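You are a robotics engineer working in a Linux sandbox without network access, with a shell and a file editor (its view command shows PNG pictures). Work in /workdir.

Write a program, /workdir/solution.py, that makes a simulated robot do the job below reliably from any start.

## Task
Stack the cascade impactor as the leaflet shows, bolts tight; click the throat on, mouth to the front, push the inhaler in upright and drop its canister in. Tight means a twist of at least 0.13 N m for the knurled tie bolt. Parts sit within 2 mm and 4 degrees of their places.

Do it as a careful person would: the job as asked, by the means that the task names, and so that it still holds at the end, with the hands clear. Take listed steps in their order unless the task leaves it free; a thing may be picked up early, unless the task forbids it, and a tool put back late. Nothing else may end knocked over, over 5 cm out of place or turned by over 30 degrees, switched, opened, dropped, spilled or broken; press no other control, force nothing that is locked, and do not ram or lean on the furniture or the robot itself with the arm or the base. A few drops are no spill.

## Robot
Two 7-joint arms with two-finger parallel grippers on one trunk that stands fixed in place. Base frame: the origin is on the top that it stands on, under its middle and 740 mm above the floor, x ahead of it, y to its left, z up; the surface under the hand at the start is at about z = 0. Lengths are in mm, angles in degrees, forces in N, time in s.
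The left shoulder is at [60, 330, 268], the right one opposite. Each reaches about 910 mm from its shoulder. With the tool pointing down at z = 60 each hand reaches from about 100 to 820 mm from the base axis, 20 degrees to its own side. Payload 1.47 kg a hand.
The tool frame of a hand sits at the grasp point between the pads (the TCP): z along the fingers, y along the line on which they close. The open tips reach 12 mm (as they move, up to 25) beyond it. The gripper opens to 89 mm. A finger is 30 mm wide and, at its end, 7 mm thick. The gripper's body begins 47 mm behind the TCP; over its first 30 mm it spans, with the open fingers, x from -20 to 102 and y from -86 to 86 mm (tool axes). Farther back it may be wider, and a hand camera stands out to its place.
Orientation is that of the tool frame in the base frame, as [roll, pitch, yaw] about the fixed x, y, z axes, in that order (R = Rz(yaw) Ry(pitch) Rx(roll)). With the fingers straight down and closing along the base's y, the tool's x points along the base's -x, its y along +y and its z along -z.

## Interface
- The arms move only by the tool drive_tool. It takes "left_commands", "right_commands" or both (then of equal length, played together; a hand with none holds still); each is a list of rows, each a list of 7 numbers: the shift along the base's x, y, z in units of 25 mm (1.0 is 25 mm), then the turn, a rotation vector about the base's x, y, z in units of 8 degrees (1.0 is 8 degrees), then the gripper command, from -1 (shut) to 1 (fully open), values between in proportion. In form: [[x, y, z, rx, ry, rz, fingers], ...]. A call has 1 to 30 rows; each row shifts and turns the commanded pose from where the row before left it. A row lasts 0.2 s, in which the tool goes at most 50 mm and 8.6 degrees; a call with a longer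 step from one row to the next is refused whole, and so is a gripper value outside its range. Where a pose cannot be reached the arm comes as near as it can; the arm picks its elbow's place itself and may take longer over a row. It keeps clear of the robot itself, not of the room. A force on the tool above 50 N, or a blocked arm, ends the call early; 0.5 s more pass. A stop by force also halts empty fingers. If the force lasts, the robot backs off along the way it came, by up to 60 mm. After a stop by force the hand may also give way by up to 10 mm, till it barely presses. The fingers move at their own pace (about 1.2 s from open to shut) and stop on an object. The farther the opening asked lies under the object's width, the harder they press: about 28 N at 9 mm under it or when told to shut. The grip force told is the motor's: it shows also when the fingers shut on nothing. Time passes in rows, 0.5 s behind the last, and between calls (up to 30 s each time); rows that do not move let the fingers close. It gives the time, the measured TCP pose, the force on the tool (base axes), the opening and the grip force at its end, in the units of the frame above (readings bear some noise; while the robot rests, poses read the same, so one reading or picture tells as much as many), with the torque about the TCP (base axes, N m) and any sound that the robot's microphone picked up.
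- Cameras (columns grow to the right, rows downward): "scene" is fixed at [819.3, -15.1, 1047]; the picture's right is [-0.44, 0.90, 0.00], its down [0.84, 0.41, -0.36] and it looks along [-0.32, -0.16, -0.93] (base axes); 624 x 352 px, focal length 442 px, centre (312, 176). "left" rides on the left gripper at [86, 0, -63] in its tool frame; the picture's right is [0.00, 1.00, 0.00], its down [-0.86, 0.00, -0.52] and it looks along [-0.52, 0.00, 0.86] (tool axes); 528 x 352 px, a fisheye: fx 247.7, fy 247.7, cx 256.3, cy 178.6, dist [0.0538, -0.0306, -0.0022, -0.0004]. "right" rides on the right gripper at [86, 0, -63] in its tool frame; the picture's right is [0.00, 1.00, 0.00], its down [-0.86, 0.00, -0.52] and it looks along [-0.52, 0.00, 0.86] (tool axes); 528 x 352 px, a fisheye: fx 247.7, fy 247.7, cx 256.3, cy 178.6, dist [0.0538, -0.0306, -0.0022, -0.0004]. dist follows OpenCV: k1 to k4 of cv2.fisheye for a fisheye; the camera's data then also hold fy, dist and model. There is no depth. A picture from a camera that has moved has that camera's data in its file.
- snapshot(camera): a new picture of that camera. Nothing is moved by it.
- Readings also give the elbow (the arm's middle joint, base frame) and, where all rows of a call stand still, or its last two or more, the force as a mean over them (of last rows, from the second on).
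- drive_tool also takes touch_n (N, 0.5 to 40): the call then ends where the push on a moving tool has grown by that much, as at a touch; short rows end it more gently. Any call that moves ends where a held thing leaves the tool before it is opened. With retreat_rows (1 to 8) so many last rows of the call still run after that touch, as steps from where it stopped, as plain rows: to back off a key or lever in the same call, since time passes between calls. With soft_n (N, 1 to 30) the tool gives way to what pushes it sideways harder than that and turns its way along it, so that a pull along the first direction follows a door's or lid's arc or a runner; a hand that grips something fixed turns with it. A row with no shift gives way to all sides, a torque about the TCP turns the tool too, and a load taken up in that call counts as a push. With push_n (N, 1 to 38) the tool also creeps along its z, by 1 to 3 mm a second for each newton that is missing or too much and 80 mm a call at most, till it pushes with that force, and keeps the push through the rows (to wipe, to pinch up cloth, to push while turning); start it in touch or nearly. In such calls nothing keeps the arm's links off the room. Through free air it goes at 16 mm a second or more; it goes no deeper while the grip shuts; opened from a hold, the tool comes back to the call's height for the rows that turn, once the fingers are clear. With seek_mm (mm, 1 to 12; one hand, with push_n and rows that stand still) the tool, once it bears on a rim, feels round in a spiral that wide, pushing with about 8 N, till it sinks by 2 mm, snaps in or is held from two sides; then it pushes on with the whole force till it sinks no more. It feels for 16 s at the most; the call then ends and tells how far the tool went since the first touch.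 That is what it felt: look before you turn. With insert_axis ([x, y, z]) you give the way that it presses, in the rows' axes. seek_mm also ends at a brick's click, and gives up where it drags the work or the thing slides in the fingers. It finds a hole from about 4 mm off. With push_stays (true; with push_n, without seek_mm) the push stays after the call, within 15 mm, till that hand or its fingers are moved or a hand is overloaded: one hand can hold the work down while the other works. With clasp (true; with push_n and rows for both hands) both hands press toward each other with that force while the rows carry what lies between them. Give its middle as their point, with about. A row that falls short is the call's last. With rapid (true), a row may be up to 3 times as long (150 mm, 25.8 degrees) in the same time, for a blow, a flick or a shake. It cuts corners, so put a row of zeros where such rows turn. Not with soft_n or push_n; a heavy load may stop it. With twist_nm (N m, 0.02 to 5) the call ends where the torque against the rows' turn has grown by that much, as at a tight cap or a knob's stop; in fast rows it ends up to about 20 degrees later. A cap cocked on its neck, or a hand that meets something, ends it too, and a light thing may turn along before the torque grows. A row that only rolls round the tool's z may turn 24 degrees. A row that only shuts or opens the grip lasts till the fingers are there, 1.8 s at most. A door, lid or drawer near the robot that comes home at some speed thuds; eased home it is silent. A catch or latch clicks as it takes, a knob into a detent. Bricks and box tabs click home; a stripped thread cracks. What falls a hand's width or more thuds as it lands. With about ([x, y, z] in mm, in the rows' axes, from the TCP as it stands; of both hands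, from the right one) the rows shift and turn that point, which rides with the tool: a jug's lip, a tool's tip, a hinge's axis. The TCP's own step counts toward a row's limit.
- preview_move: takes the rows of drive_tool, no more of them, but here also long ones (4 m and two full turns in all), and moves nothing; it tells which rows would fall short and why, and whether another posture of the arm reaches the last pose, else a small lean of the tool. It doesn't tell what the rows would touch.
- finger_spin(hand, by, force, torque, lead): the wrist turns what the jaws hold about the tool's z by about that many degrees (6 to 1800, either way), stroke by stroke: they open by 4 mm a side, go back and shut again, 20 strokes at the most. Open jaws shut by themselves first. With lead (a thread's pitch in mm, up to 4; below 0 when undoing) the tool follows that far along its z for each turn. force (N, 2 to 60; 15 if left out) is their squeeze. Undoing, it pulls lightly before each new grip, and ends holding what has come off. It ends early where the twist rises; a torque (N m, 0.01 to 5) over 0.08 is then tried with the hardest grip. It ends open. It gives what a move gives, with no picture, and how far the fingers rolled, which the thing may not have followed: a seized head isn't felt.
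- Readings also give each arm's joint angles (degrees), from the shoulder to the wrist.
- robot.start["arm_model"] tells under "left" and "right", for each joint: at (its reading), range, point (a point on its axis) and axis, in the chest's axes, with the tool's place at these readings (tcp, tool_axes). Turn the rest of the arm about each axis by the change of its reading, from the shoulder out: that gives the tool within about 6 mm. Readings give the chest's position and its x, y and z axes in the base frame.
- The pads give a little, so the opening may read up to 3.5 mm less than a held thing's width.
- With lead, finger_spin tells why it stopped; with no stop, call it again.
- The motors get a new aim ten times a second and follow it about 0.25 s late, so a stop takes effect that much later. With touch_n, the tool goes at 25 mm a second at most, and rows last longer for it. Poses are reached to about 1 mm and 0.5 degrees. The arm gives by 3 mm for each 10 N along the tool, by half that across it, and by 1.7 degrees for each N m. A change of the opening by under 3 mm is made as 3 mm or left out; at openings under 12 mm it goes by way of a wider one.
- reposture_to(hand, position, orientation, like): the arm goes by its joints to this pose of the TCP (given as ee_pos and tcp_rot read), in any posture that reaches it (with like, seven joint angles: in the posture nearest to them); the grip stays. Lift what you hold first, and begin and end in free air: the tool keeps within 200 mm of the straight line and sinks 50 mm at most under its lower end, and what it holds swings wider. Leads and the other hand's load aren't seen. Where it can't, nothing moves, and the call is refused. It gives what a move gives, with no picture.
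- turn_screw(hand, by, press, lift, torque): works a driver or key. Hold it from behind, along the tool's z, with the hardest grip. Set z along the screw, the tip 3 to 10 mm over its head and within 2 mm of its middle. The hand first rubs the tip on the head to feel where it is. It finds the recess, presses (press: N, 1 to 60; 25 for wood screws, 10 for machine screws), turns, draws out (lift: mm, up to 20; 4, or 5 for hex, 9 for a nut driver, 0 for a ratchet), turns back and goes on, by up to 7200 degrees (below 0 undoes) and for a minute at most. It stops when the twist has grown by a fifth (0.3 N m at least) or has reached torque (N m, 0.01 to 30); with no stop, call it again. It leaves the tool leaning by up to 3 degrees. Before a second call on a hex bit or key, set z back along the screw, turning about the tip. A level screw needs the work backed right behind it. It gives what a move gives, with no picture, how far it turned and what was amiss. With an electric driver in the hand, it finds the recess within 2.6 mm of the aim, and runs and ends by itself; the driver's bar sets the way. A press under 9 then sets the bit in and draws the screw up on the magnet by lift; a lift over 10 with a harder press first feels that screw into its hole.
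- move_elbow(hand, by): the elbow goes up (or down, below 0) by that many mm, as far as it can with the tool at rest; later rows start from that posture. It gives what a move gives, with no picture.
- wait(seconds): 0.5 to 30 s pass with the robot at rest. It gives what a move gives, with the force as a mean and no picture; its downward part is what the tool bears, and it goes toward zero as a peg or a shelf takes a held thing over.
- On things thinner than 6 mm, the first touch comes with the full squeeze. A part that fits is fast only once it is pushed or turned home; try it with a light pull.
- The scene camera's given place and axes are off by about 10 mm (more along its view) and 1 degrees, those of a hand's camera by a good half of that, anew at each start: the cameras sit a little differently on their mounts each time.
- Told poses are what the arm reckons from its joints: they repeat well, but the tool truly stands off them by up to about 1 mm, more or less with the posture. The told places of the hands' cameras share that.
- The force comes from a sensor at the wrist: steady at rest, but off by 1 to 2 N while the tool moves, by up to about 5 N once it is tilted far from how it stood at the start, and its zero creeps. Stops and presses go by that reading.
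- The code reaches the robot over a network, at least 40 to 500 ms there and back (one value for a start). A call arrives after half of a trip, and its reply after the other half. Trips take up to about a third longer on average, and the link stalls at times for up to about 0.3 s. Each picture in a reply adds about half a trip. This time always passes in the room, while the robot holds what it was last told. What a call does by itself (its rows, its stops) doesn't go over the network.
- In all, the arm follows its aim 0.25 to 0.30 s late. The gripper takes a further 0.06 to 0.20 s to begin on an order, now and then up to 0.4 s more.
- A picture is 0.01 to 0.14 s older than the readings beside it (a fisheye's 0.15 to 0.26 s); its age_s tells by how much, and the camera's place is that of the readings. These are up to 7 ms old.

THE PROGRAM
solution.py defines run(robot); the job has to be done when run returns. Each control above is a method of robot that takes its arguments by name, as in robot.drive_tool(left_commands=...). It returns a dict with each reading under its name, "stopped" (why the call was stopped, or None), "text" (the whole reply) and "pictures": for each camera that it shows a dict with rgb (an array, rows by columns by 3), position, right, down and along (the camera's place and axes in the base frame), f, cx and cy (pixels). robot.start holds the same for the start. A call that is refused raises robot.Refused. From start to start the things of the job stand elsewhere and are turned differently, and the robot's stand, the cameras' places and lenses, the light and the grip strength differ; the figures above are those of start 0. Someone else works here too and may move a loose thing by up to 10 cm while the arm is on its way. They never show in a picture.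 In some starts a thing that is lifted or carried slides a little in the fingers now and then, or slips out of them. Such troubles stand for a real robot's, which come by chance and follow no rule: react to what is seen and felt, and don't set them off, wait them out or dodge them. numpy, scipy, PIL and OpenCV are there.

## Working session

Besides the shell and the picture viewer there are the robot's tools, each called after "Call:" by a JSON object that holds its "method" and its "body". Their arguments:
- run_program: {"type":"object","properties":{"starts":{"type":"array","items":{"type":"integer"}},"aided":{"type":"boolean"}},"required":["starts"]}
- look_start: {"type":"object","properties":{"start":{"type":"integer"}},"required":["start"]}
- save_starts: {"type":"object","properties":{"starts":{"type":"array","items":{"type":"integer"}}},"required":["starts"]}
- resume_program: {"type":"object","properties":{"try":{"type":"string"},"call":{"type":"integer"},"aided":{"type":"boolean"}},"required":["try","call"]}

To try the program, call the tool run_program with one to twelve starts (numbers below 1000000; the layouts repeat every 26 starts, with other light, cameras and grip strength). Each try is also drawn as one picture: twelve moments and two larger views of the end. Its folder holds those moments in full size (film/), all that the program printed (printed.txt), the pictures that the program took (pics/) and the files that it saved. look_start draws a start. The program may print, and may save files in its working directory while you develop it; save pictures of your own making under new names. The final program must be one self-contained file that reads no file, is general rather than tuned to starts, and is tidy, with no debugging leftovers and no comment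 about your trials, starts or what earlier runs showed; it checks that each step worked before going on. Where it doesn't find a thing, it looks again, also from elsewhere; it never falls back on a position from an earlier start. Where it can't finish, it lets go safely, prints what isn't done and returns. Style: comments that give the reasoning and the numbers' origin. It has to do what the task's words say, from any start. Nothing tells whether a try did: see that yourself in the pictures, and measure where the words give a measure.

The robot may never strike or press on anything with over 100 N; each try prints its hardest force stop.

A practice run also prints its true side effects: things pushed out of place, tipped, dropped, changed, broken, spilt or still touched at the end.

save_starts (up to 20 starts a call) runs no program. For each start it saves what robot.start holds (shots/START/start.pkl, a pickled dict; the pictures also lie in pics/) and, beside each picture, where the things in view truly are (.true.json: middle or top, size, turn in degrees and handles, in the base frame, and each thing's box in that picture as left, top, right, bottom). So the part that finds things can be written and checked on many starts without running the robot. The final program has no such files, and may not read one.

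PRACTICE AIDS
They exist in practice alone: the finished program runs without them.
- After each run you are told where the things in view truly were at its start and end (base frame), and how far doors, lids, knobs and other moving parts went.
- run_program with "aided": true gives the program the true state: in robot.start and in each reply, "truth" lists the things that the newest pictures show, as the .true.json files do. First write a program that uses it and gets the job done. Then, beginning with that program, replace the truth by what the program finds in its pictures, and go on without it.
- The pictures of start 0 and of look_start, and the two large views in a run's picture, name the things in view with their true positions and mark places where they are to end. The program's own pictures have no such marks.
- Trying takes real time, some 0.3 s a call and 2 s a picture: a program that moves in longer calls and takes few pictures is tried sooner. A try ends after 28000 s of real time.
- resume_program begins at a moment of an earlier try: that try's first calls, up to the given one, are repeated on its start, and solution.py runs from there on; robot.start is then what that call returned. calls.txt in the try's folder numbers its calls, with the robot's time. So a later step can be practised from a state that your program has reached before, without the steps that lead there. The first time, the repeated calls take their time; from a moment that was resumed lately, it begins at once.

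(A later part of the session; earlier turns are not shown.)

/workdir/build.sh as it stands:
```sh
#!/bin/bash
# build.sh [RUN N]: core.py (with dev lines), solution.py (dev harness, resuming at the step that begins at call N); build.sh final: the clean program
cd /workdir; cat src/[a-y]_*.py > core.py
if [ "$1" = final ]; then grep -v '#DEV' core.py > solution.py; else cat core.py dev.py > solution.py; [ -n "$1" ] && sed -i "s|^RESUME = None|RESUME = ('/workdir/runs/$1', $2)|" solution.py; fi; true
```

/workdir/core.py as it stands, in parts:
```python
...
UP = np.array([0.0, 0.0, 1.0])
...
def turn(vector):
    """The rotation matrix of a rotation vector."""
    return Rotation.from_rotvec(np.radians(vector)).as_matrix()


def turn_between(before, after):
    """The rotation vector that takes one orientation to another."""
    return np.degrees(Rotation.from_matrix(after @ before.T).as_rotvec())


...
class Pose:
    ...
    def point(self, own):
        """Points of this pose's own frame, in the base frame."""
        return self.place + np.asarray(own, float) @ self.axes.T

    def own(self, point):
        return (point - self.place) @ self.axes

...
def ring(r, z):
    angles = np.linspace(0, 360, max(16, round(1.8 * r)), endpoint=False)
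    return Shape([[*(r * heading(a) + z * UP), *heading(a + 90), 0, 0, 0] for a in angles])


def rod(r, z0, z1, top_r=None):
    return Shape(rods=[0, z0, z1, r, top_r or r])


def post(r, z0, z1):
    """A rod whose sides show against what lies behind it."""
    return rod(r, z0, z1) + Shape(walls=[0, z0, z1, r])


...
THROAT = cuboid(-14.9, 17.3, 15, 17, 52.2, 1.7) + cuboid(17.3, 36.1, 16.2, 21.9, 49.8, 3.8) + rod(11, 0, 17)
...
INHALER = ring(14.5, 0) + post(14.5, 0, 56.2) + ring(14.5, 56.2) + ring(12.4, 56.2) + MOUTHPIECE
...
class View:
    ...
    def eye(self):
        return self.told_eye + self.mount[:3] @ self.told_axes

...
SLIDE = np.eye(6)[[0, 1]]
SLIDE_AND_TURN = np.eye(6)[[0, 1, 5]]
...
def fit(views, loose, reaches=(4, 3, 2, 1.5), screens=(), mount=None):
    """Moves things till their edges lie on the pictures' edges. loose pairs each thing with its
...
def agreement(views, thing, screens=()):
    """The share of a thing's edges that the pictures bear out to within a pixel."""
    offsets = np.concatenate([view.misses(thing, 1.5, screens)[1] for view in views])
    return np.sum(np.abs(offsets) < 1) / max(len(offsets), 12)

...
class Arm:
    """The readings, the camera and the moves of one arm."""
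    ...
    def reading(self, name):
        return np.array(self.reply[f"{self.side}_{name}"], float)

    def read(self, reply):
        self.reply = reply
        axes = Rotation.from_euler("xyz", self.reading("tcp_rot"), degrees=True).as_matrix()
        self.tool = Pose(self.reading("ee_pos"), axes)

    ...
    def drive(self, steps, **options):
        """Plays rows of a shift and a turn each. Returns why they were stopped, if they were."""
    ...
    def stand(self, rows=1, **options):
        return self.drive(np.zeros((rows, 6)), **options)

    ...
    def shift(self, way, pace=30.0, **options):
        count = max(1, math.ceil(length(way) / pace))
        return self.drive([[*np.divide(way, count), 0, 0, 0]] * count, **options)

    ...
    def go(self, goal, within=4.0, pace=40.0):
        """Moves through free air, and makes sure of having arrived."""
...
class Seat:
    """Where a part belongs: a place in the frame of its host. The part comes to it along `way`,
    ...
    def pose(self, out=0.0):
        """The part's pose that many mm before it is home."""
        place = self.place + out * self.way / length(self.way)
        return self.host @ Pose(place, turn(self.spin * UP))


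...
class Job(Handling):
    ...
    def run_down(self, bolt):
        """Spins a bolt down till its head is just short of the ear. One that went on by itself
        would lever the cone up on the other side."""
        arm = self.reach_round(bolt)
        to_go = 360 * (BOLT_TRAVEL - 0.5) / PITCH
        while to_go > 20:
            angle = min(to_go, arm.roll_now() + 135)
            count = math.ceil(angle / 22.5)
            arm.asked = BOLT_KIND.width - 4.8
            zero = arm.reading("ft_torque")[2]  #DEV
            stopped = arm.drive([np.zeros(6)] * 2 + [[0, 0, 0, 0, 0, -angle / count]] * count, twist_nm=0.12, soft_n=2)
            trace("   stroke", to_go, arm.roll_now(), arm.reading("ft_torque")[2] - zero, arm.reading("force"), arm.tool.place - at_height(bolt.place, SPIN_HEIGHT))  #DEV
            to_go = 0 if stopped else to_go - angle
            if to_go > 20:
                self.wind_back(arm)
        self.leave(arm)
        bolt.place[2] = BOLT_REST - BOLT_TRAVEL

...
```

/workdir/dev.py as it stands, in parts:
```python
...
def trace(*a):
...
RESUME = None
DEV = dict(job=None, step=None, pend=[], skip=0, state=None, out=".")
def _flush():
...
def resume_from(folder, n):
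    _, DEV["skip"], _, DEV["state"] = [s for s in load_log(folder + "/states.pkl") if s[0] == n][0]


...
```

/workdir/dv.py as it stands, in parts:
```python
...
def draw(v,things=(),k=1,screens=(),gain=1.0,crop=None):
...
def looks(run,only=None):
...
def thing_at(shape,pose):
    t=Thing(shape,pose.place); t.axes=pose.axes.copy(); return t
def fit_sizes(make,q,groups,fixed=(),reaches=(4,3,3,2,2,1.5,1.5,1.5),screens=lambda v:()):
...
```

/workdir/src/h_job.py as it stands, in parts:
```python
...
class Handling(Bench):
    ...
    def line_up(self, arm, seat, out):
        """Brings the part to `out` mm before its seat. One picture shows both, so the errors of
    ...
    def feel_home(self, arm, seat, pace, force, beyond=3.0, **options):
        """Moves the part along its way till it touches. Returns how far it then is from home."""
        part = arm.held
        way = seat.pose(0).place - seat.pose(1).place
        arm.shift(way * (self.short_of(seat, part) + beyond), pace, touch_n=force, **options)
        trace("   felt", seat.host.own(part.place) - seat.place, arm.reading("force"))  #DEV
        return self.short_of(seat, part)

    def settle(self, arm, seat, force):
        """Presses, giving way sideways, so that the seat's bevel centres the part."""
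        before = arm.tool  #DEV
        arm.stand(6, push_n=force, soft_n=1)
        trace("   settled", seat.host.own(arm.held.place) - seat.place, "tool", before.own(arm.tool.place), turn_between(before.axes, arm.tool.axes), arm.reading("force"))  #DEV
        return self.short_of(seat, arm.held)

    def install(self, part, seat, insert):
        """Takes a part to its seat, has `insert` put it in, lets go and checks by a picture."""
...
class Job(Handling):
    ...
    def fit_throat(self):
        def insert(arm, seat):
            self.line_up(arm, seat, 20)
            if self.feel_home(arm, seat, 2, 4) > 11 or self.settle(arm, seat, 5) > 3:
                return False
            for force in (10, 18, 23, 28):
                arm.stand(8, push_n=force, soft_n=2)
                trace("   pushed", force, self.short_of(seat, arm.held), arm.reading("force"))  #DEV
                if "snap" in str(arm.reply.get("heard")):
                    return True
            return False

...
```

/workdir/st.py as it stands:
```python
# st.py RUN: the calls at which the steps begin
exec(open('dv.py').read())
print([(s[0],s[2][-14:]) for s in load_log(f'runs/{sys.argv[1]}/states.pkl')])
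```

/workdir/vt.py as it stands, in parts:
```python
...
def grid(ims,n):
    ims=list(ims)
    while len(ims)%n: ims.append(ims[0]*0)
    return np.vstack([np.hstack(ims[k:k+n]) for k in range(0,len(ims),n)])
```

```bash
cd /workdir; for r in 013 014 015; do echo == $r; sed -n '/^def run/,$p' runs/${r}_start0/solution.py | tail -32 | cut -c1-190; cut -c1-170 runs/${r}_start0/printed.txt | tail -30; done | head -170
```

```text
== 013
        b.over(h,p+[0,0,14],a+270,0,z=p[2]+14); b.shift(h,[0,0,p[2]-b.pos(h)[2]],step=5)
        b.send(h,[[0]*6+[-1]]+[[0,0,0,0,0,-2,-1]]*12+[[0]*6+[-1]]*2); b.st(h,'tight')
        b.G[h]=O; b.send(h,[[0]*6+[O]]+[[0,0,14/25,0,0,0,O]])
    g=pick(b,h,(436,172.4),184.6,30,33,240)
    p=np.array([*B,g[2]+140])
    b.over(h,p+[0,0,30],a+180,0,z=p[2]+30); fine(b,h,p+[0,0,16],a+180)
    b.shift(h,[0,0,p[2]-3-b.pos(h)[2]],step=2,touch_n=4); b.st(h,'throat touch')
    for f in (10,14,18,22,26):
        b.send(h,[[0]*6+[-1]]*8,push_n=f,soft_n=2); b.st(h,'throat push %d'%f); print(b.pos(h)-p,extra(b))
        if b.last.get('heard'): break
    b.grip(h,45); b.st(h,'open'); b.shift(h,[0,0,45]); tr(b)
    b.move(h,(400,250,300),180)
    h='right'; b.G[h]=gcmd(43)
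    ax=np.array((565.2,62.9))+3*Rz(4.6)[:2,0]
    g=pick(b,h,ax,184.6,29,16,290,'inh')
    p=B3+ex*(48.2+3)+[0,0,g[2]+163.2]
    b.over(h,p+ex*22+[0,0,30],a+180,0,z=p[2]+50); b.snap(h,'inh_over'); fine(b,h,p+ex*22,a+180); b.st(h,'before'); b.snap(h,'inh_before')
    for d in (16,12,8,4,2,1,0):
        b.shift(h,p+ex*d-b.pos(h),step=2,hold=2); b.st(h,'in %d'%d); print((b.pos(h)-p)@Rz(a),b.F(h)@Rz(a))
        if b.F(h)@ex>2: break
    tr(b); b.snap(h,'inh_in')
    b.grip(h,42); b.shift(h,[0,0,62],step=10); tr(b); b.snap(h,'inh_let')
    q=B3+ex*23.6+[0,0,193]; b.G[h]=1
    b.move(h,q+[0,0,60],a+270); b.snap(h,'sq_over'); b.shift(h,[0,0,-60],step=5,touch_n=3); b.st(h,'sq down'); b.snap(h,'sq_down')
    b.G[h]=-1; b.send(h,[[0]*6+[-1]]*4); b.st(h,'sq'); print(extra(b)); b.snap(h,'sq_shut'); tr(b)
    b.G[h]=1; b.send(h,[[0]*6+[1]]); b.shift(h,[0,0,62],step=10); tr(b); b.snap(h,'sq_done')
    # canister
    g=pick(b,h,(553,158.7),220,23,50,290,'can')
    p=B3+ex*48.2+[0,0,227.4-8+g[2]]
    b.over(h,p+[0,0,10],200,0,z=p[2]+10); b.snap(h,'can_over'); fine(b,h,p+[0,0,4],200)
    b.shift(h,[0,0,-44],step=2,touch_n=3); b.st(h,'can in'); print(b.pos(h)-p); tr(b)
    b.grip(h,36); b.st(h,'let'); b.shift(h,[0,0,50],step=10); b.snap(h,'can_done'); tr(b)
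  lifted t 676.7 right [567.8, 63.0, 110.8] [-179.9, -0.2, 4.6] F [-0.5, 0.5, -0.2] M [-0.08, -0.06, 0.0] op 28.3 27.3 {}
before t 688.0 right [611.6, -118.9, 204.8] [-179.9, 0.1, -15.4] F [-0.5, 0.5, 0.2] M [-0.07, -0.06, 0.0] op 28.3 27.7 {}
in 16 t 690.5 right [604.5, -117.8, 203.5] [-179.9, 0.1, -15.4] F [-0.3, 0.2, 0.0] M [-0.04, -0.03, 0.01] op 28.3 28.1 {}
[15.69 -0.14 -0.6 ] [-0.34  0.12  0.  ]
in 12 t 692.1 right [600.3, -117.0, 203.8] [-179.9, 0.2, -15.4] F [-0.3, 0.4, 0.0] M [-0.05, -0.03, 0.01] op 28.3 28.3 {}
[11.42 -0.46 -0.3 ] [-0.39  0.31  0.  ]
in 8 t 693.7 right [597.0, -116.0, 204.3] [180.0, 0.1, -15.3] F [-0.4, -2.3, -0.2] M [-0.07, -0.09, 0.07] op 28.3 28.1 {}
[ 7.98 -0.35  0.2 ] [ 0.21 -2.33 -0.2 ]
in 4 t 695.3 right [593.6, -114.9, 204.2] [180.0, 0.1, -15.3] F [0.0, -2.3, -0.3] M [-0.12, -0.05, 0.06] op 28.3 27.9 {}
[ 4.41 -0.16  0.1 ] [ 0.6  -2.22 -0.3 ]
in 2 t 697.0 right [591.7, -114.2, 204.4] [180.0, 0.0, -15.3] F [0.3, -2.7, -0.1] M [-0.15, -0.06, 0.06] op 28.3 28.1 {}
[2.39 0.02 0.3 ] [ 0.99 -2.53 -0.1 ]
in 1 t 698.5 right [590.4, -114.1, 204.5] [180.0, -0.1, -15.3] F [0.8, -2.8, -0.5] M [-0.1, -0.09, 0.06] op 28.3 27.8 {}
[ 1.11 -0.22  0.4 ] [ 1.5 -2.5 -0.5]
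in 0 t 699.9 right [590.4, -114.0, 204.4] [180.0, 0.0, -15.3] F [0.4, -3.8, 0.7] M [-0.1, -0.04, 0.09] op 28.3 28.0 {}
[ 1.08 -0.12  0.3 ] [ 1.37 -3.57  0.7 ]
      [('impactor ', [528.0, -98.0, 26.0], 73.0, 0), ('inlet con', [539.0, -100.0, 145.0], 73.0, 0), ('test inha', [580.0, -111.0, 200.0], 75.0, 0), ('knurled t', [551.0,
      [('impactor ', [528.0, -98.0, 26.0], 73.0, 0), ('inlet con', [539.0, -100.0, 145.0], 73.0, 0), ('test inha', [581.0, -111.0, 199.0], 78.0, 3), ('knurled t', [551.0,
sq down t 712.5 right [562.7, -106.7, 192.6] [-179.9, 0.1, 75.0] F [-0.5, 0.2, 0.1] M [-0.05, -0.07, 0.02] op 88.8 0.2 {}
sq t 719.3 right [562.9, -106.7, 193.7] [179.9, 0.2, 75.0] F [-2.0, -0.4, 2.6] M [0.01, -0.21, 0.04] op 79.2 28.0 {}
[]
      [('impactor ', [528.0, -98.0, 26.0], 73.0, 0), ('inlet con', [539.0, -100.0, 145.0], 73.0, 0), ('test inha', [580.0, -110.0, 199.0], 78.0, 0), ('knurled t', [551.0,
      [('impactor ', [528.0, -98.0, 26.0], 73.0, 0), ('inlet con', [539.0, -100.0, 145.0], 73.0, 0), ('test inha', [581.0, -111.0, 199.0], 78.0, 3), ('knurled t', [551.0,
grip can t 739.4 right [553.3, 157.8, 75.1] [-180.0, 0.1, 39.9] F [-0.3, 0.3, 0.2] M [-0.05, -0.01, 0.02] op 22.7 28.2 {}
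  lifted t 741.3 right [553.3, 157.7, 145.4] [-180.0, 0.1, 39.9] F [-0.6, 0.1, -0.1] M [-0.03, -0.08, 0.01] op 22.7 28.0 {}
can in t 753.1 right [586.9, -112.2, 255.1] [-179.8, -0.3, 19.9] F [-0.6, 0.1, 0.0] M [-0.02, -0.08, 0.01] op 22.7 28.3 {}
[  0.41   0.63 -39.4 ]
      [('impactor ', [528.0, -98.0, 26.0], 73.0, 0), ('inlet con', [539.0, -100.0, 145.0], 73.0, 0), ('test inha', [580.0, -110.0, 199.0], 79.0, 0), ('test cani', [587.0,
let t 755.4 right [586.9, -112.3, 255.3] [-179.8, -0.3, 19.9] F [-0.5, 0.2, 0.1] M [-0.03, -0.06, 0.02] op 35.6 0.1 {}
      [('impactor ', [528.0, -98.0, 26.0], 73.0, 0), ('inlet con', [539.0, -100.0, 145.0], 73.0, 0), ('test inha', [581.0, -111.0, 199.0], 79.0, 3), ('test cani', [590.0,
== 014
def run(robot):
    b=Bot(robot); h='right'
    B=np.array((539.8,-100.9)); a=-15; ey=Rz(a)[:,1]; ex=Rz(a)[:,0]; B3=np.array([*B,0]); A=Rz(a)
    p=B3+ex*(48.2+3)+[0,0,40.9+163.2]
    fine(b,h,p+ex*22,a+180)
    b.shift(h,p+ex*3-b.pos(h),step=2,hold=2,soft_n=1); b.st(h,'in'); print((b.pos(h)-p)@A,b.F(h)@A); tr(b)
    L='left'; b.G[L]=gcmd(44)
    q=B3+[0,0,184]-25*ori(a,45)[:,2]
    b.move(L,q-60*ex+[0,0,60],a,45); b.st(L,'pre'); print(b.last['left_joint angles'])
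    fine(b,L,q-25*ex+[0,0,25],a,45); b.shift(L,q-b.pos(L),step=5,touch_n=4); b.st(L,'at'); b.snap(L,'L_at')
    b.grip(L,0,1); b.st(L,'held'); q0=b.pos(L); tr(b)
    for k in range(14):
        b.last=robot.drive_tool(right_commands=[list(map(float,-ex*1.5/25))+[0,0,0,-1]]+[[0]*6+[-1]]*2,left_commands=[list(map(float,ex*(1.5 if k>1 else 0)/25))+[0,0,0,-1]]+[[0]*6+[-1]]*2)
        print(k,'R',(b.pos(h)-p)@A,b.F(h)@A,b.last['right_tcp_rot'],'L',(b.pos(L)-q0)@A,b.F(L)@A,b.last.get('heard'),b.last['stopped'])
        if b.last.get('heard') or b.F(h)@ex>27: break
    tr(b); b.snap(L,'L_in')
    b.last=robot.drive_tool(right_commands=[list(map(float,ex*1.5*(k-1)/25/4))+[0,0,0,-1]]*4,left_commands=[list(map(float,-ex*1.5*(k-1)/25/4))+[0,0,0,-1]]*4)
    print('back R',(b.pos(h)-p)@A,b.F(h)@A,'L',(b.pos(L)-q0)@A,b.F(L)@A)
    b.grip(h,42); b.shift(h,[0,0,62],step=10); b.grip(L,44); b.shift(L,-60*ex+[0,0,60]); tr(b)
    q=B3+ex*23.6+[0,0,193]; b.G[h]=1
    b.move(h,q+[0,0,60],a+270); b.snap(h,'sq_over')
in t 691.0 right [591.6, -114.9, 203.9] [-179.9, 0.1, -15.4] F [-0.4, 0.1, 0.2] M [-0.01, -0.05, 0.01] op 28.3 27.2 {}
[ 2.46 -0.12 -0.2 ] [-0.41 -0.01  0.2 ]
      [('impactor ', [528.0, -98.0, 26.0], 73.0, 0), ('inlet con', [539.0, -100.0, 145.0], 73.0, 0), ('test inha', [581.0, -112.0, 199.0], 75.0, 0), ('knurled t', [551.0,
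pre t 695.5 left [436.8, 60.1, 277.4] [179.7, 25.8, -111.8] F [-0.1, 0.1, -0.3] M [0.0, -0.02, 0.01] op 45.1 0.0 {}
[28.0, 5.4, 20.2, 103.8, -24.7, 84.2, -58.1]
at t 700.7 left [437.0, 60.5, 277.1] [179.7, 25.8, -111.7] F [-0.2, 0.3, -0.3] M [-0.03, -0.03, 0.01] op 45.1 0.0 {}
held t 703.0 left [437.0, 60.5, 277.0] [179.7, 25.8, -111.7] F [-0.1, 0.1, -0.5] M [0.0, -0.02, 0.01] op 0.0 19.2 {}
      [('impactor ', [528.0, -98.0, 26.0], 73.0, 0), ('inlet con', [539.0, -100.0, 145.0], 73.0, 0), ('test inha', [581.0, -112.0, 199.0], 75.0, 0), ('knurled t', [551.0,
0 R [ 1.32 -0.11 -0.2 ] [0.36 0.2  0.  ] [-179.9, 0.1, -15.4] L [0. 0. 0.] [-0.27  0.24 -0.5 ] None None
1 R [ 1.15 -0.26 -0.1 ] [ 3.07  0.92 -0.4 ] [-179.8, -0.1, -15.5] L [0. 0. 0.] [-0.17  0.26 -0.2 ] None None
2 R [ 0.16 -0.42  0.2 ] [ 4.28  1.04 -0.3 ] [-179.8, -0.2, -15.5] L [1.33 0.05 0.2 ] [-0.08  0.29 -0.2 ] None None
3 R [-1.05 -0.54  0.8 ] [ 4.22  1.24 -0.3 ] [-179.8, -0.3, -15.5] L [ 2.65 -0.22  0.1 ] [-0.15  0.17 -0.2 ] None None
4 R [-2.56 -0.32  1.4 ] [4.64 1.24 0.6 ] [-179.8, -0.3, -15.5] L [ 3.96 -0.08  0.2 ] [-0.3   0.33 -0.2 ] None None
5 R [-4.14 -0.23  1.7 ] [4.06 0.67 0.8 ] [-179.9, -0.3, -15.5] L [ 5.78 -0.32 -0.1 ] [-0.44  0.09 -0.4 ] None None
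6 R [-5.2  -0.51  2.3 ] [4.6  1.75 1.7 ] [-179.8, -0.3, -15.5] L [ 6.9  -0.64  0.  ] [-0.37  0.21 -0.4 ] None None
7 R [-7.07 -0.49  2.7 ] [5.18 1.91 2.3 ] [-179.8, -0.3, -15.6] L [ 8.55 -0.61 -0.2 ] [-0.08  0.29 -0.3 ] None None
8 R [-7.38 -0.48  2.8 ] [5.47 0.84 3.1 ] [-179.8, -0.4, -15.6] L [ 9.86 -0.46 -0.1 ] [-0.27  0.24 -0.4 ] None None
9 R [-8.72 -0.52  3.3 ] [5.38 1.55 3.6 ] [-179.8, -0.4, -15.6] L [11.31 -0.49  0.1 ] [-0.52  0.38 -0.3 ] None None
10 R [-10.01  -0.35   3.9 ] [5.51 1.06 3.6 ] [-179.8, -0.4, -15.6] L [12.82 -0.71 -0.1 ] [-0.39  0.31 -0.8 ] None None
11 R [-11.31  -0.49   4.  ] [5.78 1.24 4.4 ] [-179.8, -0.5, -15.6] L [14.3  -0.83  0.  ] [-0.46  0.19 -0.2 ] None None
12 R [-12.79  -0.37   4.8 ] [5.46 1.26 4.4 ] [-179.8, -0.5, -15.6] L [16.05  0.37  0.1 ] [-0.39  0.31 -0.3 ] None None
13 R [-13.81  -0.44   5.1 ] [6.04 1.41 5.5 ] [-179.8, -0.6, -15.6] L [17.17  0.05  0.  ] [-0.27  0.24 -0.4 ] None None
      [('impactor ', [526.0, -97.0, 28.0], 73.0, 5), ('inlet con', [527.0, -97.0, 148.0], 73.0, 5), ('test inha', [565.0, -108.0, 204.0], 75.0, 1), ('knurled t', [543.0, 
back R [ 0.64 -0.29 -0.4 ] [ 0.88 -0.18 -0.6 ] L [-0.58 -0.16  0.  ] [-0.05  0.19 -0.3 ]
      [('impactor ', [528.0, -98.0, 26.0], 73.0, 0), ('inlet con', [538.0, -100.0, 145.0], 73.0, 0), ('test inha', [580.0, -111.0, 199.0], 76.0, 3), ('knurled t', [551.0,
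== 015
def run(robot):
    b=Bot(robot); h='right'
    B=np.array((539.8,-100.9)); a=-15; ey=Rz(a)[:,1]; ex=Rz(a)[:,0]; B3=np.array([*B,0]); A=Rz(a)
    p=B3+ex*(48.2+3)+[0,0,40.9+163.2]
    def rep(t):
        print(t,(b.pos(h)-B3)@A,b.F(h)@A,b.last['right_tcp_rot'],b.last['right_opening'],b.last['right_grip_force'],b.last.get('heard'),b.last['stopped'])
    K=('inhaler','throat')
    fine(b,h,p+ex*22,a+180)
    b.shift(h,p+ex*1-b.pos(h),step=2,hold=2,soft_n=1); rep('in'); tr(b,K)
    b.grip(h,42,1); b.shift(h,[0,0,62],step=10); tr(b,K)
    q=B3+ex*23.6+[0,0,188]; b.G[h]=1
    b.move(h,q+[0,0,60],a+270); b.shift(h,[0,0,-60],step=5,touch_n=4); rep('down')
    b.grip(h,0,1); rep('shut'); tr(b,K); b.snap(h,'sq1')
    b.shift(h,[0,0,0],hold=3,soft_n=1); rep('soft')
    for d in (4,-8,8,-4):
        b.send(h,[[0,0,0,0,0,d/8/2,-1]]*2); rep('yaw%d'%d)
    tr(b,K)
    for d in (2,-4,2):
        b.send(h,[[0,0,0,*(ey*d/8/2),-1]]*2); rep('pitch%d'%d)
    tr(b,K)
    for d in (1,-2,1):
        b.shift(h,ey*d); rep('lat%d'%d)
    b.shift(h,-ex*3); rep('push'); b.shift(h,ex*3)
    b.send(h,[[0]*6+[-1]]*8,push_n=15); rep('down15')
    for k in range(4):
        b.send(h,[list(-ex*1.5/25)+[0,0,0,-1]]+[[0]*6+[-1]]*3,push_n=15); rep('down15+push')
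    b.shift(h,ex*6); tr(b,K); b.snap(h,'sq2')
    b.G[h]=1; b.send(h,[[0]*6+[1]]); b.shift(h,[0,0,62],step=10); tr(b); b.snap(h,'sq_done')
in [ 52.29   0.35 203.7 ] [-0.21 -0.78  0.1 ] [-179.9, 0.1, -15.4] 28.3 28.1 None None
      [('test inha', [580.0, -111.0, 199.0], 75.0, 0)]
      [('test inha', [581.0, -111.0, 199.0], 76.0, 3)]
down [ 23.99   0.11 188.1 ] [-0.39  0.31  0.2 ] [180.0, 0.2, 75.1] 88.8 0.1 None None
shut [ 23.99   0.11 188.9 ] [-1.35 -0.36  2.8 ] [180.0, 0.1, 75.0] 79.2 28.1 None None
      [('test inha', [580.0, -111.0, 199.0], 76.0, 0)]
soft [ 23.99   0.11 188.9 ] [-0.56  0.16  0.7 ] [180.0, 0.1, 75.0] 79.2 28.0 None None
yaw4 [ 23.17   1.24 189.  ] [ 0.4   3.52 -0.8 ] [179.8, -0.1, 79.2] 79.2 27.9 pop None
yaw-8 [ 23.89  -1.05 188.8 ] [-0.45 -0.64  0.4 ] [-179.9, 0.1, 71.1] 79.2 28.3 None None
yaw8 [ 23.41   1.1  189.  ] [ 0.78  2.49 -0.7 ] [-179.9, -0.3, 79.3] 79.2 27.7 None None
yaw-4 [ 23.43   0.27 188.7 ] [-0.59  0.26  0.4 ] [-179.9, 0.2, 75.2] 79.2 27.9 None None
      [('test inha', [579.0, -111.0, 199.0], 76.0, 0), ('throat', [549.0, -103.0, 175.0], 75.0, 0)]
pitch2 [ 24.19  -0.25 189.6 ] [2.02 0.96 1.3 ] [-178.3, -0.2, 75.1] 79.2 28.1 None None
pitch-4 [ 23.59   0.42 190.7 ] [-0.27  0.24  4.2 ] [178.6, 0.0, 75.1] 79.2 28.0 None None
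pitch2 [ 23.84   0.28 189.8 ] [-0.37  0.21  3.4 ] [-179.7, 0.1, 75.1] 79.2 27.6 None None
      [('test inha', [580.0, -111.0, 200.0], 76.0, 1), ('throat', [549.0, -103.0, 177.0], 75.0, 0)]
lat1 [ 23.84   0.28 189.8 ] [-0.39  0.31  3.3 ] [-179.7, 0.1, 75.1] 79.2 27.9 None None
lat-2 [ 23.78  -0.25 189.9 ] [-0.02  2.38  2.4 ] [-179.8, 0.0, 75.1] 79.2 27.4 None None
lat1 [ 23.87  -0.23 189.8 ] [-0.34  1.26  2.9 ] [-179.7, 0.1, 75.0] 79.2 27.9 None None
push [ 23.24  -0.19 190.1 ] [4.54 2.36 1.1 ] [179.9, 0.0, 74.9] 79.2 27.8 None None
down15 [ 24.52   0.05 189.6 ] [-2.63 -0.6  14.4 ] [-179.5, -0.2, 75.1] 79.2 27.8 None None
down15+push [ 24.3    0.09 189.7 ] [-0.53 -0.35 15.  ] [-179.6, -0.2, 75.1] 79.2 27.7 None None
down15+push [ 24.04  -0.08 189.7 ] [ 1.43  0.07 14.2 ] [-179.8, -0.3, 75.0] 79.2 28.2 None None
down15+push [ 23.51  -0.02 189.7 ] [ 1.91 -0.94 15.2 ] [-179.9, -0.3, 74.9] 79.2 28.1 None None
down15+push [ 23.07  -0.34 189.8 ] [ 4.9  -0.14 14.4 ] [179.9, -0.3, 74.8] 79.2 27.7 None None
      [('test inha', [580.0, -111.0, 199.0], 77.0, 1), ('throat', [549.0, -103.0, 175.0], 75.0, 0)]
      [('impactor ', [528.0, -98.0, 26.0], 73.0, 0), ('inlet con', [539.0, -100.0, 145.0], 73.0, 0), ('test inha', [581.0, -111.0, 199.0], 76.0, 3), ('knurled t', [551.0,
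```

```bash
cd /workdir; cat > exp2.py <<'E'
def _run(robot):
    arm=Arm(robot,'left'); arm.asked=0; arm.stand(3); F0=arm.reading('force'); p0=arm.tool.place
    A=turn(-15*UP); ex=A[:,0]
    def rep(t): trace(t,(arm.tool.place-p0)@A+[20,0,0],(arm.reading('force')-F0)@A,arm.reading('ft_torque')@A)
    def back(dy=0,dz=0):
        arm.shift(-ex*(((arm.tool.place-p0)@A)[0]+5),3); arm.go(Pose(p0-5*ex+dy*A[:,1]+dz*UP,R0),within=0.4); rep('back')
    R0=arm.tool.axes
    for dz in (0,-1,1):
        back(0,dz)
        for k in range(10):
            arm.drive([[*(-1.5*ex),0,0,0]]+[np.zeros(6)]*3); rep('in dz%d'%dz)
            if ((arm.reading('force')-F0)@ex)>3: break
    back()
    arm.shift(-ex*14,1.5,soft_n=1); arm.stand(3); rep('soft')
    back()
    arm.stand(20,push_n=3,soft_n=1,insert_axis=[float(x) for x in -ex]); rep('push')
    arm.stand(20,push_n=3,soft_n=1,insert_axis=[float(x) for x in -ex]); rep('push')
E
cat > xb.sh <<'E'
#!/bin/bash
# xb.sh RUN N: experiment exp2.py from any call of a run
cd /workdir; cat src/[a-y]_*.py > core.py; cat core.py dev.py exp2.py > solution.py
sed -i "s|^RESUME = None|RESUME = ('/workdir/runs/$1', $2)|; s|^        resume_from(\*RESUME)|        DEV['out'] = None|; s|^    _flush()\$|    pass|; s|^        _flush()\$|        pass|" solution.py
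E
chmod +x xb.sh; ./xb.sh 027_start0 614
```

```text
(no output)
```

Call:
{"method": "resume_program", "body": {"try": "027_start0", "call": 614}}

```text
start 0: the program ran to its end; ended at 1170 s after 46 calls; force stops 0; side effects: wj inhaler is still touched; picture: runs/028_start0/film.png
truly, at the start (base frame, mm): impactor base middle [529.0, -98.0, 26.0], turned 75.0 degrees; black filter cassette middle [624.0, 190.0, 14.0], turned 95.0 degrees; purple impactor stage middle [448.0, -441.0, 19.0], turned 95.0 degrees; collection cup middle [629.0, 122.0, 14.0], turned 95.0 degrees; blue impactor stage middle [535.0, -433.0, 19.0], turned 95.0 degrees; collection cup middle [635.0, 55.0, 14.0], turned 95.0 degrees; green impactor stage middle [440.0, -355.0, 19.0], turned 95.0 degrees; collection cup middle [606.0, -256.0, 14.0], turned 95.0 degrees; yellow impactor stage middle [520.0, -262.0, 19.0], turned 95.0 degrees; collection cup middle [614.0, -340.0, 14.0], turned 95.0 degrees; orange impactor stage middle [433.0, -270.0, 19.0], turned 95.0 degrees; collection cup middle [621.0, -425.0, 14.0], turned 95.0 degrees; red impactor stage middle [527.0, -348.0, 19.0], turned 95.0 degrees; inlet cone middle [459.0, 77.0, 26.0], turned 95.0 degrees; test inhaler middle [557.0, 61.0, 36.0], turned 95.0 degrees; test canister middle [553.0, 158.0, 36.0], turned 95.0 degrees
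truly, at the end (base frame, mm): impactor base middle [529.0, -98.0, 26.0], turned 75.0 degrees; purple impactor stage middle [540.0, -100.0, 31.0], turned 154.0 degrees; blue impactor stage middle [539.0, -99.0, 49.0], turned 154.0 degrees; green impactor stage middle [539.0, -99.0, 67.0], turned 123.0 degrees; yellow impactor stage middle [539.0, -99.0, 85.0], turned 108.0 degrees; orange impactor stage middle [539.0, -100.0, 103.0], turned 108.0 degrees; red impactor stage middle [539.0, -100.0, 121.0], turned 123.0 degrees; inlet cone middle [539.0, -100.0, 145.0], turned 75.0 degrees; test inhaler middle [580.0, -110.0, 200.0], turned 76.0 degrees; test canister middle [553.0, 158.0, 36.0], turned 95.0 degrees; knurled tie bolt middle [551.0, -59.0, 103.0], turned -66.0 degrees; knurled tie bolt middle [529.0, -142.0, 103.0], turned 1.0 degrees; throat middle [549.0, -103.0, 176.0], turned 75.0 degrees; stage board middle [524.0, -348.0, 4.0], turned 95.0 degrees; impactor leaflet middle [230.0, -381.0, 133.0], turned 92.0 degrees; inlet board middle [532.0, 145.0, 33.0], turned 95.0 degrees
calls 660 real 178 cpu 1
```

```bash
cd /workdir; cut -c1-130 runs/028_start0/trace.txt
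```

```text
[618 1101] back [14.95  0.3  -0.2 ] [ 0.34 -0.12  0.  ] [-0.09  0.02  0.01]
[619 1103] in dz0 [13.21 -0.16  0.3 ] [ 0.03 -0.1   0.2 ] [-0.09 -0.    0.02]
[620 1104] in dz0 [11.56 -0.19 -0.2 ] [ 0.01 -0.41 -0.2 ] [-0.07 -0.02  0.02]
[621 1106] in dz0 [11.07  0.09 -0.3 ] [ 2.53 -0.56 -0.8 ] [-0.1  -0.07 -0.01]
[622 1108] in dz0 [ 8.93  0.35 -0.1 ] [ 0.51  0.03 -2.  ] [-0.05 -0.04  0.01]
[623 1109] in dz0 [ 7.6  0.3 -0.3] [ 0.64 -0.45 -2.5 ] [-0.04 -0.07  0.03]
[624 1111] in dz0 [ 6.68  0.26 -0.1 ] [ 1.1  -0.22 -2.5 ] [-0.06 -0.08  0.02]
[625 1112] in dz0 [ 4.77 -0.35 -0.4 ] [ 1.08  0.6  -2.7 ] [-0.03 -0.09  0.  ]
[626 1114] in dz0 [ 3.41 -0.3  -0.5 ] [ 0.75 -0.11 -2.7 ] [-0.07 -0.09  0.01]
[627 1116] in dz0 [ 2.34 -0.18 -0.3 ] [ 1.11  0.09 -2.6 ] [-0.06 -0.09  0.02]
[628 1117] in dz0 [ 0.71  0.11 -0.4 ] [ 1.39 -0.15 -2.8 ] [-0.07 -0.07  0.02]
[632 1122] back [15.01  0.84 -1.5 ] [ 0.24 -0.14  0.2 ] [-0.09  0.02  0.01]
[633 1124] in dz-1 [13.68  0.79 -1.5 ] [ 0.37 -0.21  0.2 ] [-0.07  0.04  0.02]
[634 1126] in dz-1 [12.3   0.53 -1.6 ] [ 0.32 -0.43  0.3 ] [-0.08  0.02  0.02]
[635 1127] in dz-1 [10.15  0.05 -1.2 ] [ 0.82 -1.13  0.7 ] [-0.09  0.01  0.03]
[636 1129] in dz-1 [ 9.54  0.41 -0.8 ] [ 0.87 -2.46  0.5 ] [-0.14 -0.02  0.07]
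[637 1130] in dz-1 [ 8.18  0.46 -1.  ] [ 0.73 -1.56  0.6 ] [-0.09 -0.01  0.04]
[638 1132] in dz-1 [ 6.19  0.54 -0.9 ] [ 0.58 -2.54  0.5 ] [-0.13 -0.02  0.06]
[639 1134] in dz-1 [ 5.    0.33 -0.8 ] [ 0.85 -1.64  0.4 ] [-0.11 -0.03  0.04]
[640 1136] in dz-1 [ 3.45  0.33 -0.8 ] [ 0.41 -1.13  0.5 ] [-0.08 -0.01  0.03]
[641 1137] in dz-1 [ 1.97  0.45 -0.9 ] [ 0.52 -0.79  0.4 ] [-0.1   0.02  0.02]
[642 1139] in dz-1 [ 0.44  0.35 -0.8 ] [ 0.62 -2.32  0.2 ] [-0.14 -0.01  0.05]
[646 1144] back [14.13 -0.12  1.7 ] [ 0.34 -0.12 -0.2 ] [-0.09 -0.    0.01]
[647 1145] in dz1 [13.65 -0.25  1.6 ] [ 1.49  0.61 -0.4 ] [-0.09 -0.   -0.02]
[648 1147] in dz1 [12.61 -0.22  0.8 ] [ 3.36 -0.55 -0.9 ] [-0.07 -0.07 -0.01]
[652 1151] back [14.49  0.08 -0.8 ] [ 0.15 -0.17  0.  ] [-0.08 -0.01  0.01]
[654 1156] soft [ 0.08  0.15 -0.6 ] [ 0.21 -0.77  0.3 ] [-0.06  0.03  0.03]
[658 1160] back [14.52 -0.02  0.2 ] [ 0.05 -0.19  0.3 ] [-0.08 -0.    0.02]
[659 1165] push [-0.65  0.16 -0.4 ] [ 3.9  -1.03 -0.3 ] [-0.06 -0.05  0.03]
[660 1170] push [-0.52  0.09 -0.5 ] [ 3.18  0.13 -0.3 ] [-0.07 -0.03  0.02]
```

```bash
cd /workdir; python3 - <<'E'
p='src/h_job.py'; s=open(p).read()
s=s.replace('''            self.line_up(arm, seat, 20)
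            return self.feel_home(arm, seat, 1.5, 2, beyond=0.5, soft_n=1) < 1.5

        self.install(self.inhaler, Seat(self.throat, np.array([50.3, 0, 23.9]), [26, 0, 0]), insert)''','''            self.line_up(arm, seat, 18)
            return self.settle(arm, seat, 3, rows=25) < 1.5

        self.install(self.inhaler, Seat(self.throat, np.array([49.8, 0, 23.4]), [26, 0, 0]), insert)''')
s=s.replace('''    def settle(self, arm, seat, force):''','''    def settle(self, arm, seat, force, rows=6):''')
s=s.replace('''        arm.stand(6, push_n=force, soft_n=1)
''','''        way = seat.pose(0).place - seat.pose(1).place
        arm.stand(rows, push_n=force, soft_n=1, insert_axis=way.tolist())
''')
open(p,'w').write(s)
E
grep -n "insert_axis\|49.8" src/h_job.py; ./build.sh 027_start0 594; python3 st.py 027_start0
```

```text
169:        arm.stand(rows, push_n=force, soft_n=1, insert_axis=way.tolist())
363:        self.install(self.inhaler, Seat(self.throat, np.array([49.8, 0, 23.4]), [26, 0, 0]), insert)
[(568, ' the throat on'), (594, 'the inhaler in'), (634, 'he canister in')]
```

Call:
{"method": "resume_program", "body": {"try": "027_start0", "call": 594}}

```text
start 0: the program ran to its end; ended at 1178 s after 84 calls; force stops 0; side effects: wj canister is still touched; picture: runs/029_start0/film.png
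truly, at the start (base frame, mm): impactor base middle [529.0, -98.0, 26.0], turned 75.0 degrees; black filter cassette middle [624.0, 190.0, 14.0], turned 95.0 degrees; purple impactor stage middle [448.0, -441.0, 19.0], turned 95.0 degrees; collection cup middle [629.0, 122.0, 14.0], turned 95.0 degrees; blue impactor stage middle [535.0, -433.0, 19.0], turned 95.0 degrees; collection cup middle [635.0, 55.0, 14.0], turned 95.0 degrees; green impactor stage middle [440.0, -355.0, 19.0], turned 95.0 degrees; collection cup middle [606.0, -256.0, 14.0], turned 95.0 degrees; yellow impactor stage middle [520.0, -262.0, 19.0], turned 95.0 degrees; collection cup middle [614.0, -340.0, 14.0], turned 95.0 degrees; orange impactor stage middle [433.0, -270.0, 19.0], turned 95.0 degrees; collection cup middle [621.0, -425.0, 14.0], turned 95.0 degrees; red impactor stage middle [527.0, -348.0, 19.0], turned 95.0 degrees; inlet cone middle [459.0, 77.0, 26.0], turned 95.0 degrees; test inhaler middle [557.0, 61.0, 36.0], turned 95.0 degrees; test canister middle [553.0, 158.0, 36.0], turned 95.0 degrees
truly, at the end (base frame, mm): impactor base middle [529.0, -98.0, 26.0], turned 75.0 degrees; purple impactor stage middle [540.0, -100.0, 31.0], turned 154.0 degrees; blue impactor stage middle [540.0, -99.0, 49.0], turned 154.0 degrees; green impactor stage middle [539.0, -100.0, 67.0], turned 123.0 degrees; yellow impactor stage middle [539.0, -99.0, 85.0], turned 108.0 degrees; orange impactor stage middle [540.0, -100.0, 103.0], turned 108.0 degrees; red impactor stage middle [539.0, -100.0, 121.0], turned 123.0 degrees; inlet cone middle [539.0, -100.0, 145.0], turned 75.0 degrees; test inhaler middle [582.0, -111.0, 199.0], turned 78.0 degrees; test canister middle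 [590.0, -111.0, 261.0], turned 64.0 degrees; knurled tie bolt middle [551.0, -59.0, 103.0], turned -67.0 degrees; knurled tie bolt middle [529.0, -142.0, 103.0], turned 1.0 degrees; throat middle [549.0, -103.0, 176.0], turned 75.0 degrees; impactor leaflet middle [230.0, -381.0, 133.0], turned 92.0 degrees; stage board middle [524.0, -348.0, 4.0], turned 95.0 degrees; inlet board middle [532.0, 145.0, 33.0], turned 95.0 degrees
Stopped: the canister does not go home.
Not done: drop the canister in
calls 678 real 139 cpu 3
```

```bash
cd /workdir; cut -c1-170 $(ls -d runs/* | tail -1)/trace.txt
```

```text
[594 1066] STEP push the inhaler in
[594 1066] plan inhaler left [-12.     0.     7.25   6.32] 0 214.66
[598 1074]    confirm [-0.44 -0.12  0.  ] 4.75 0.94
[600 1076]    confirm [-0.99 -0.04  0.  ] 4.86 0.90
[605 1084]    gripped 28.30 28.50 [-0.59 -0.67 -0.04]
[606 1084]    confirm [0.28 0.05 0.  ] 4.72 0.93
[606 1084]    grip [-0.7   0.63 -0.01]
[609 1090]    elbow left [  27.   46.   28.   53.  -27.   74. -145.] [  34.   44.   14.   54.  -16.   72. -149.] None
[611 1092]    load [ 0.99  0.02 -0.23] 0.00 0.90
[611 1092]    fitting throat [  0.45  -0.67 147.46] [-0.3 -0.7 -0.2] 0.97
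[615 1101]    settled [-1.74  0.42  0.45] tool [19.57 -0.53 -4.38] [-0.03 -0.1   0.  ] [ 2.8 -0.5  0.8]
[618 1104]    stack [538.7  -98.87] -13.28 0.82
[618 1104]    fitting inhaler [ 52.21  -1.58 171.89] [-0.39 -1.26 -1.78] 0.82
[618 1104] STEP drop the canister in
[618 1104] plan canister left [ 18.   165.     9.     0.01] 345 243.09
[621 1112]    confirm [-0.06 -0.19  0.  ] 0.00 0.91
[623 1114]    confirm [0.11 0.3  0.  ] 0.00 0.89
[627 1120]    gripped 22.70 27.80 [-0.17 -0.15 -0.27]
[628 1120]    confirm [ 0.04 -0.13  0.  ] 0.00 0.84
[628 1120]    grip [ 1.15  1.11 -0.03]
[632 1126]    load [0.08 0.24 0.02] 0.00 0.78
[632 1126]    fitting inhaler [ 51.41  -2.04 171.89] [-0.38 -0.32 -1.78] 0.69
[636 1135]    felt [-0.28  0.96  3.06] [0.2 0.4 0.1]
[639 1138]    stack [538.74 -99.45] -15.11 0.71
[639 1138]    fitting canister [ 54.82   1.59 190.44] [ -0.18  -0.27 -15.  ] 0.77
[639 1138] plan canister left [ 18.   165.     9.     0.01] 345 243.09
[641 1140]    confirm [ 1.82 -1.15  0.  ] -30.11 0.75
[643 1142]    confirm [-0.01 -0.71  0.  ] -30.11 0.67
[647 1147]    gripped 22.70 27.60 [-0.47  0.83  0.24]
[648 1147]    confirm [-0.88 -0.44  0.  ] -30.11 0.79
[648 1147]    grip [1.34 1.6  0.25]
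[652 1151]    load [-1.03 -0.48 -0.35] 0.00 0.69
[652 1151]    fitting inhaler [ 51.78  -2.79 171.89] [-0.38 -0.41 -1.78] 0.57
[654 1153]    load [-0.01 -0.65 -0.01] 0.00 0.74
[654 1153]    fitting inhaler [ 53.16  -1.13 171.89] [-0.39 -0.7  -1.78] 0.51
[657 1157]    stop stopped in row 4 (left hand): touch None 22.70
[657 1157]    felt [-0.44 -0.59 44.11] [0.3 0.7 1.4]
[659 1158]    load [ 0.   -0.34 -0.  ] 0.00 0.75
[659 1158]    fitting inhaler [ 51.47   0.94 171.89] [-0.38 -0.47 -1.78] 0.74
[663 1163]    stop stopped in row 4 (left hand): touch None 22.70
[663 1163]    felt [ 1.56  0.45 43.86] [-0.2  0.5  1. ]
[665 1164]    load [0.02 0.22 0.01] 0.00 0.74
[665 1164]    fitting inhaler [ 51.55   1.93 171.89] [-0.38 -0.56 -1.78] 0.66
[669 1170]    stop stopped in row 4 (left hand): touch None 22.70
[669 1170]    felt [ 0.49  0.74 43.86] [0.1 0.7 1.1]
[671 1171]    load [0.   0.08 0.  ] 0.00 0.72
[671 1171]    fitting inhaler [ 49.88   0.59 171.89] [-0.32  3.26 -1.8 ] 0.86
[673 1172]    load [-0.05  0.07 -0.01] 0.00 0.69
[673 1172]    fitting inhaler [ 50.59   0.91 171.89] [-0.33  2.93 -1.79] 0.94
[677 1177]    stop stopped in row 4 (left hand): touch None 22.70
[677 1177]    felt [-0.03  0.25 43.07] [0.1 0.5 1.2]
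```

```bash
cd /workdir; cat > t19.py <<'E'
exec(open('dv.py').read())
L=looks('029_start0')
def make(q): return (ring(q[0],0)+rod(q[0],0,12)+post(q[1],12,q[2])+ring(q[1],q[2])+ring(q[1],q[3])+ring(q[1],q[4])+ring(q[1],q[5]))
groups=[([L[621],L[623]],L[623].pose['canister'],SLIDE),([L[628]],L[628].pose['canister'],SLIDE),([L[632]],L[632].pose['canister'],SLIDE)]
q,T=fit_sizes(make,[9.4,11.6,54.5,33.4,41.5,12],groups)
ims=[draw(v,[t],4,gain=1.1,crop=(t.point([0,0,30]),380,520)) for k in (0,1,2) for t in [T[k]] for v in groups[k][0]]
th=thing_at(THROAT,L[611].pose['throat']); fit([L[611],L[618]],[(th,SLIDE_AND_TURN)]); print('throat',th.place,th.yaw,agreement([L[618]],th))
inh=thing_at(INHALER,th@Pose([50,0,22.3],turn([0,3,0]))); can=thing_at(make(q),L[632].pose['canister'])
for views,scr in (([L[618]],[th]),([L[632]],[th,can]),([L[618],L[632]],[th])):
    i=thing_at(INHALER,inh); fit(views,[(i,np.eye(6)[:3] if len(views)==1 else np.eye(6))],screens=scr); print([v.n for v in views],th.own(i.place),turn_between(th.axes,i.axes)@th.axes,agreement(views,i,scr))
c=thing_at(make(q),i@Pose([0,0,15.5],np.eye(3))); V=[L[639],L[641],L[643]]; fit(V,[(c,np.eye(6)[:5])],screens=[i]); print('can',i.own(c.place),turn_between(i.axes,c.axes)@th.axes,agreement(V,c,[i]))
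ims+=[draw(L[618],[i,th],3,screens=[i,th],crop=(i.point([0,0,30]),380,520)),draw(L[632],[i,th],3,screens=[i,th,can],crop=(i.point([0,0,40]),380,520))]+[draw(L[n],[i,c,th],3,screens=[i,th,c],crop=(i.point([0,0,40]),380,520)) for n in (639,643)]
cv2.imwrite('v/a.png',vt.grid(ims,4))
E
python3 t19.py
```

```text
[10.25 11.76 54.16 33.22 42.58  8.23] 0.33
[621, 623] [-0.21 -0.15  0.  ] 0.0 [0.92 0.85]
[628] [-0.15 -0.03  0.  ] 0.0 [0.87]
[632] [-0.07  0.14  0.  ] 0.0 [0.87]
throat [539.73 -99.4  147.46] -15.464878193175082 0.7551020408163265
[618] [49.7   0.64 23.34] [0. 3. 0.] 0.9310344827586207
[632] [50.12  0.1  22.61] [0. 3. 0.] 0.8641975308641975
[618, 632] [49.1   0.69 22.76] [ 0.11  4.1  -0.  ] 0.856353591160221
can [-1.25 -1.29 14.25] [-2.32  2.74  0.02] 0.8974358974358975
```

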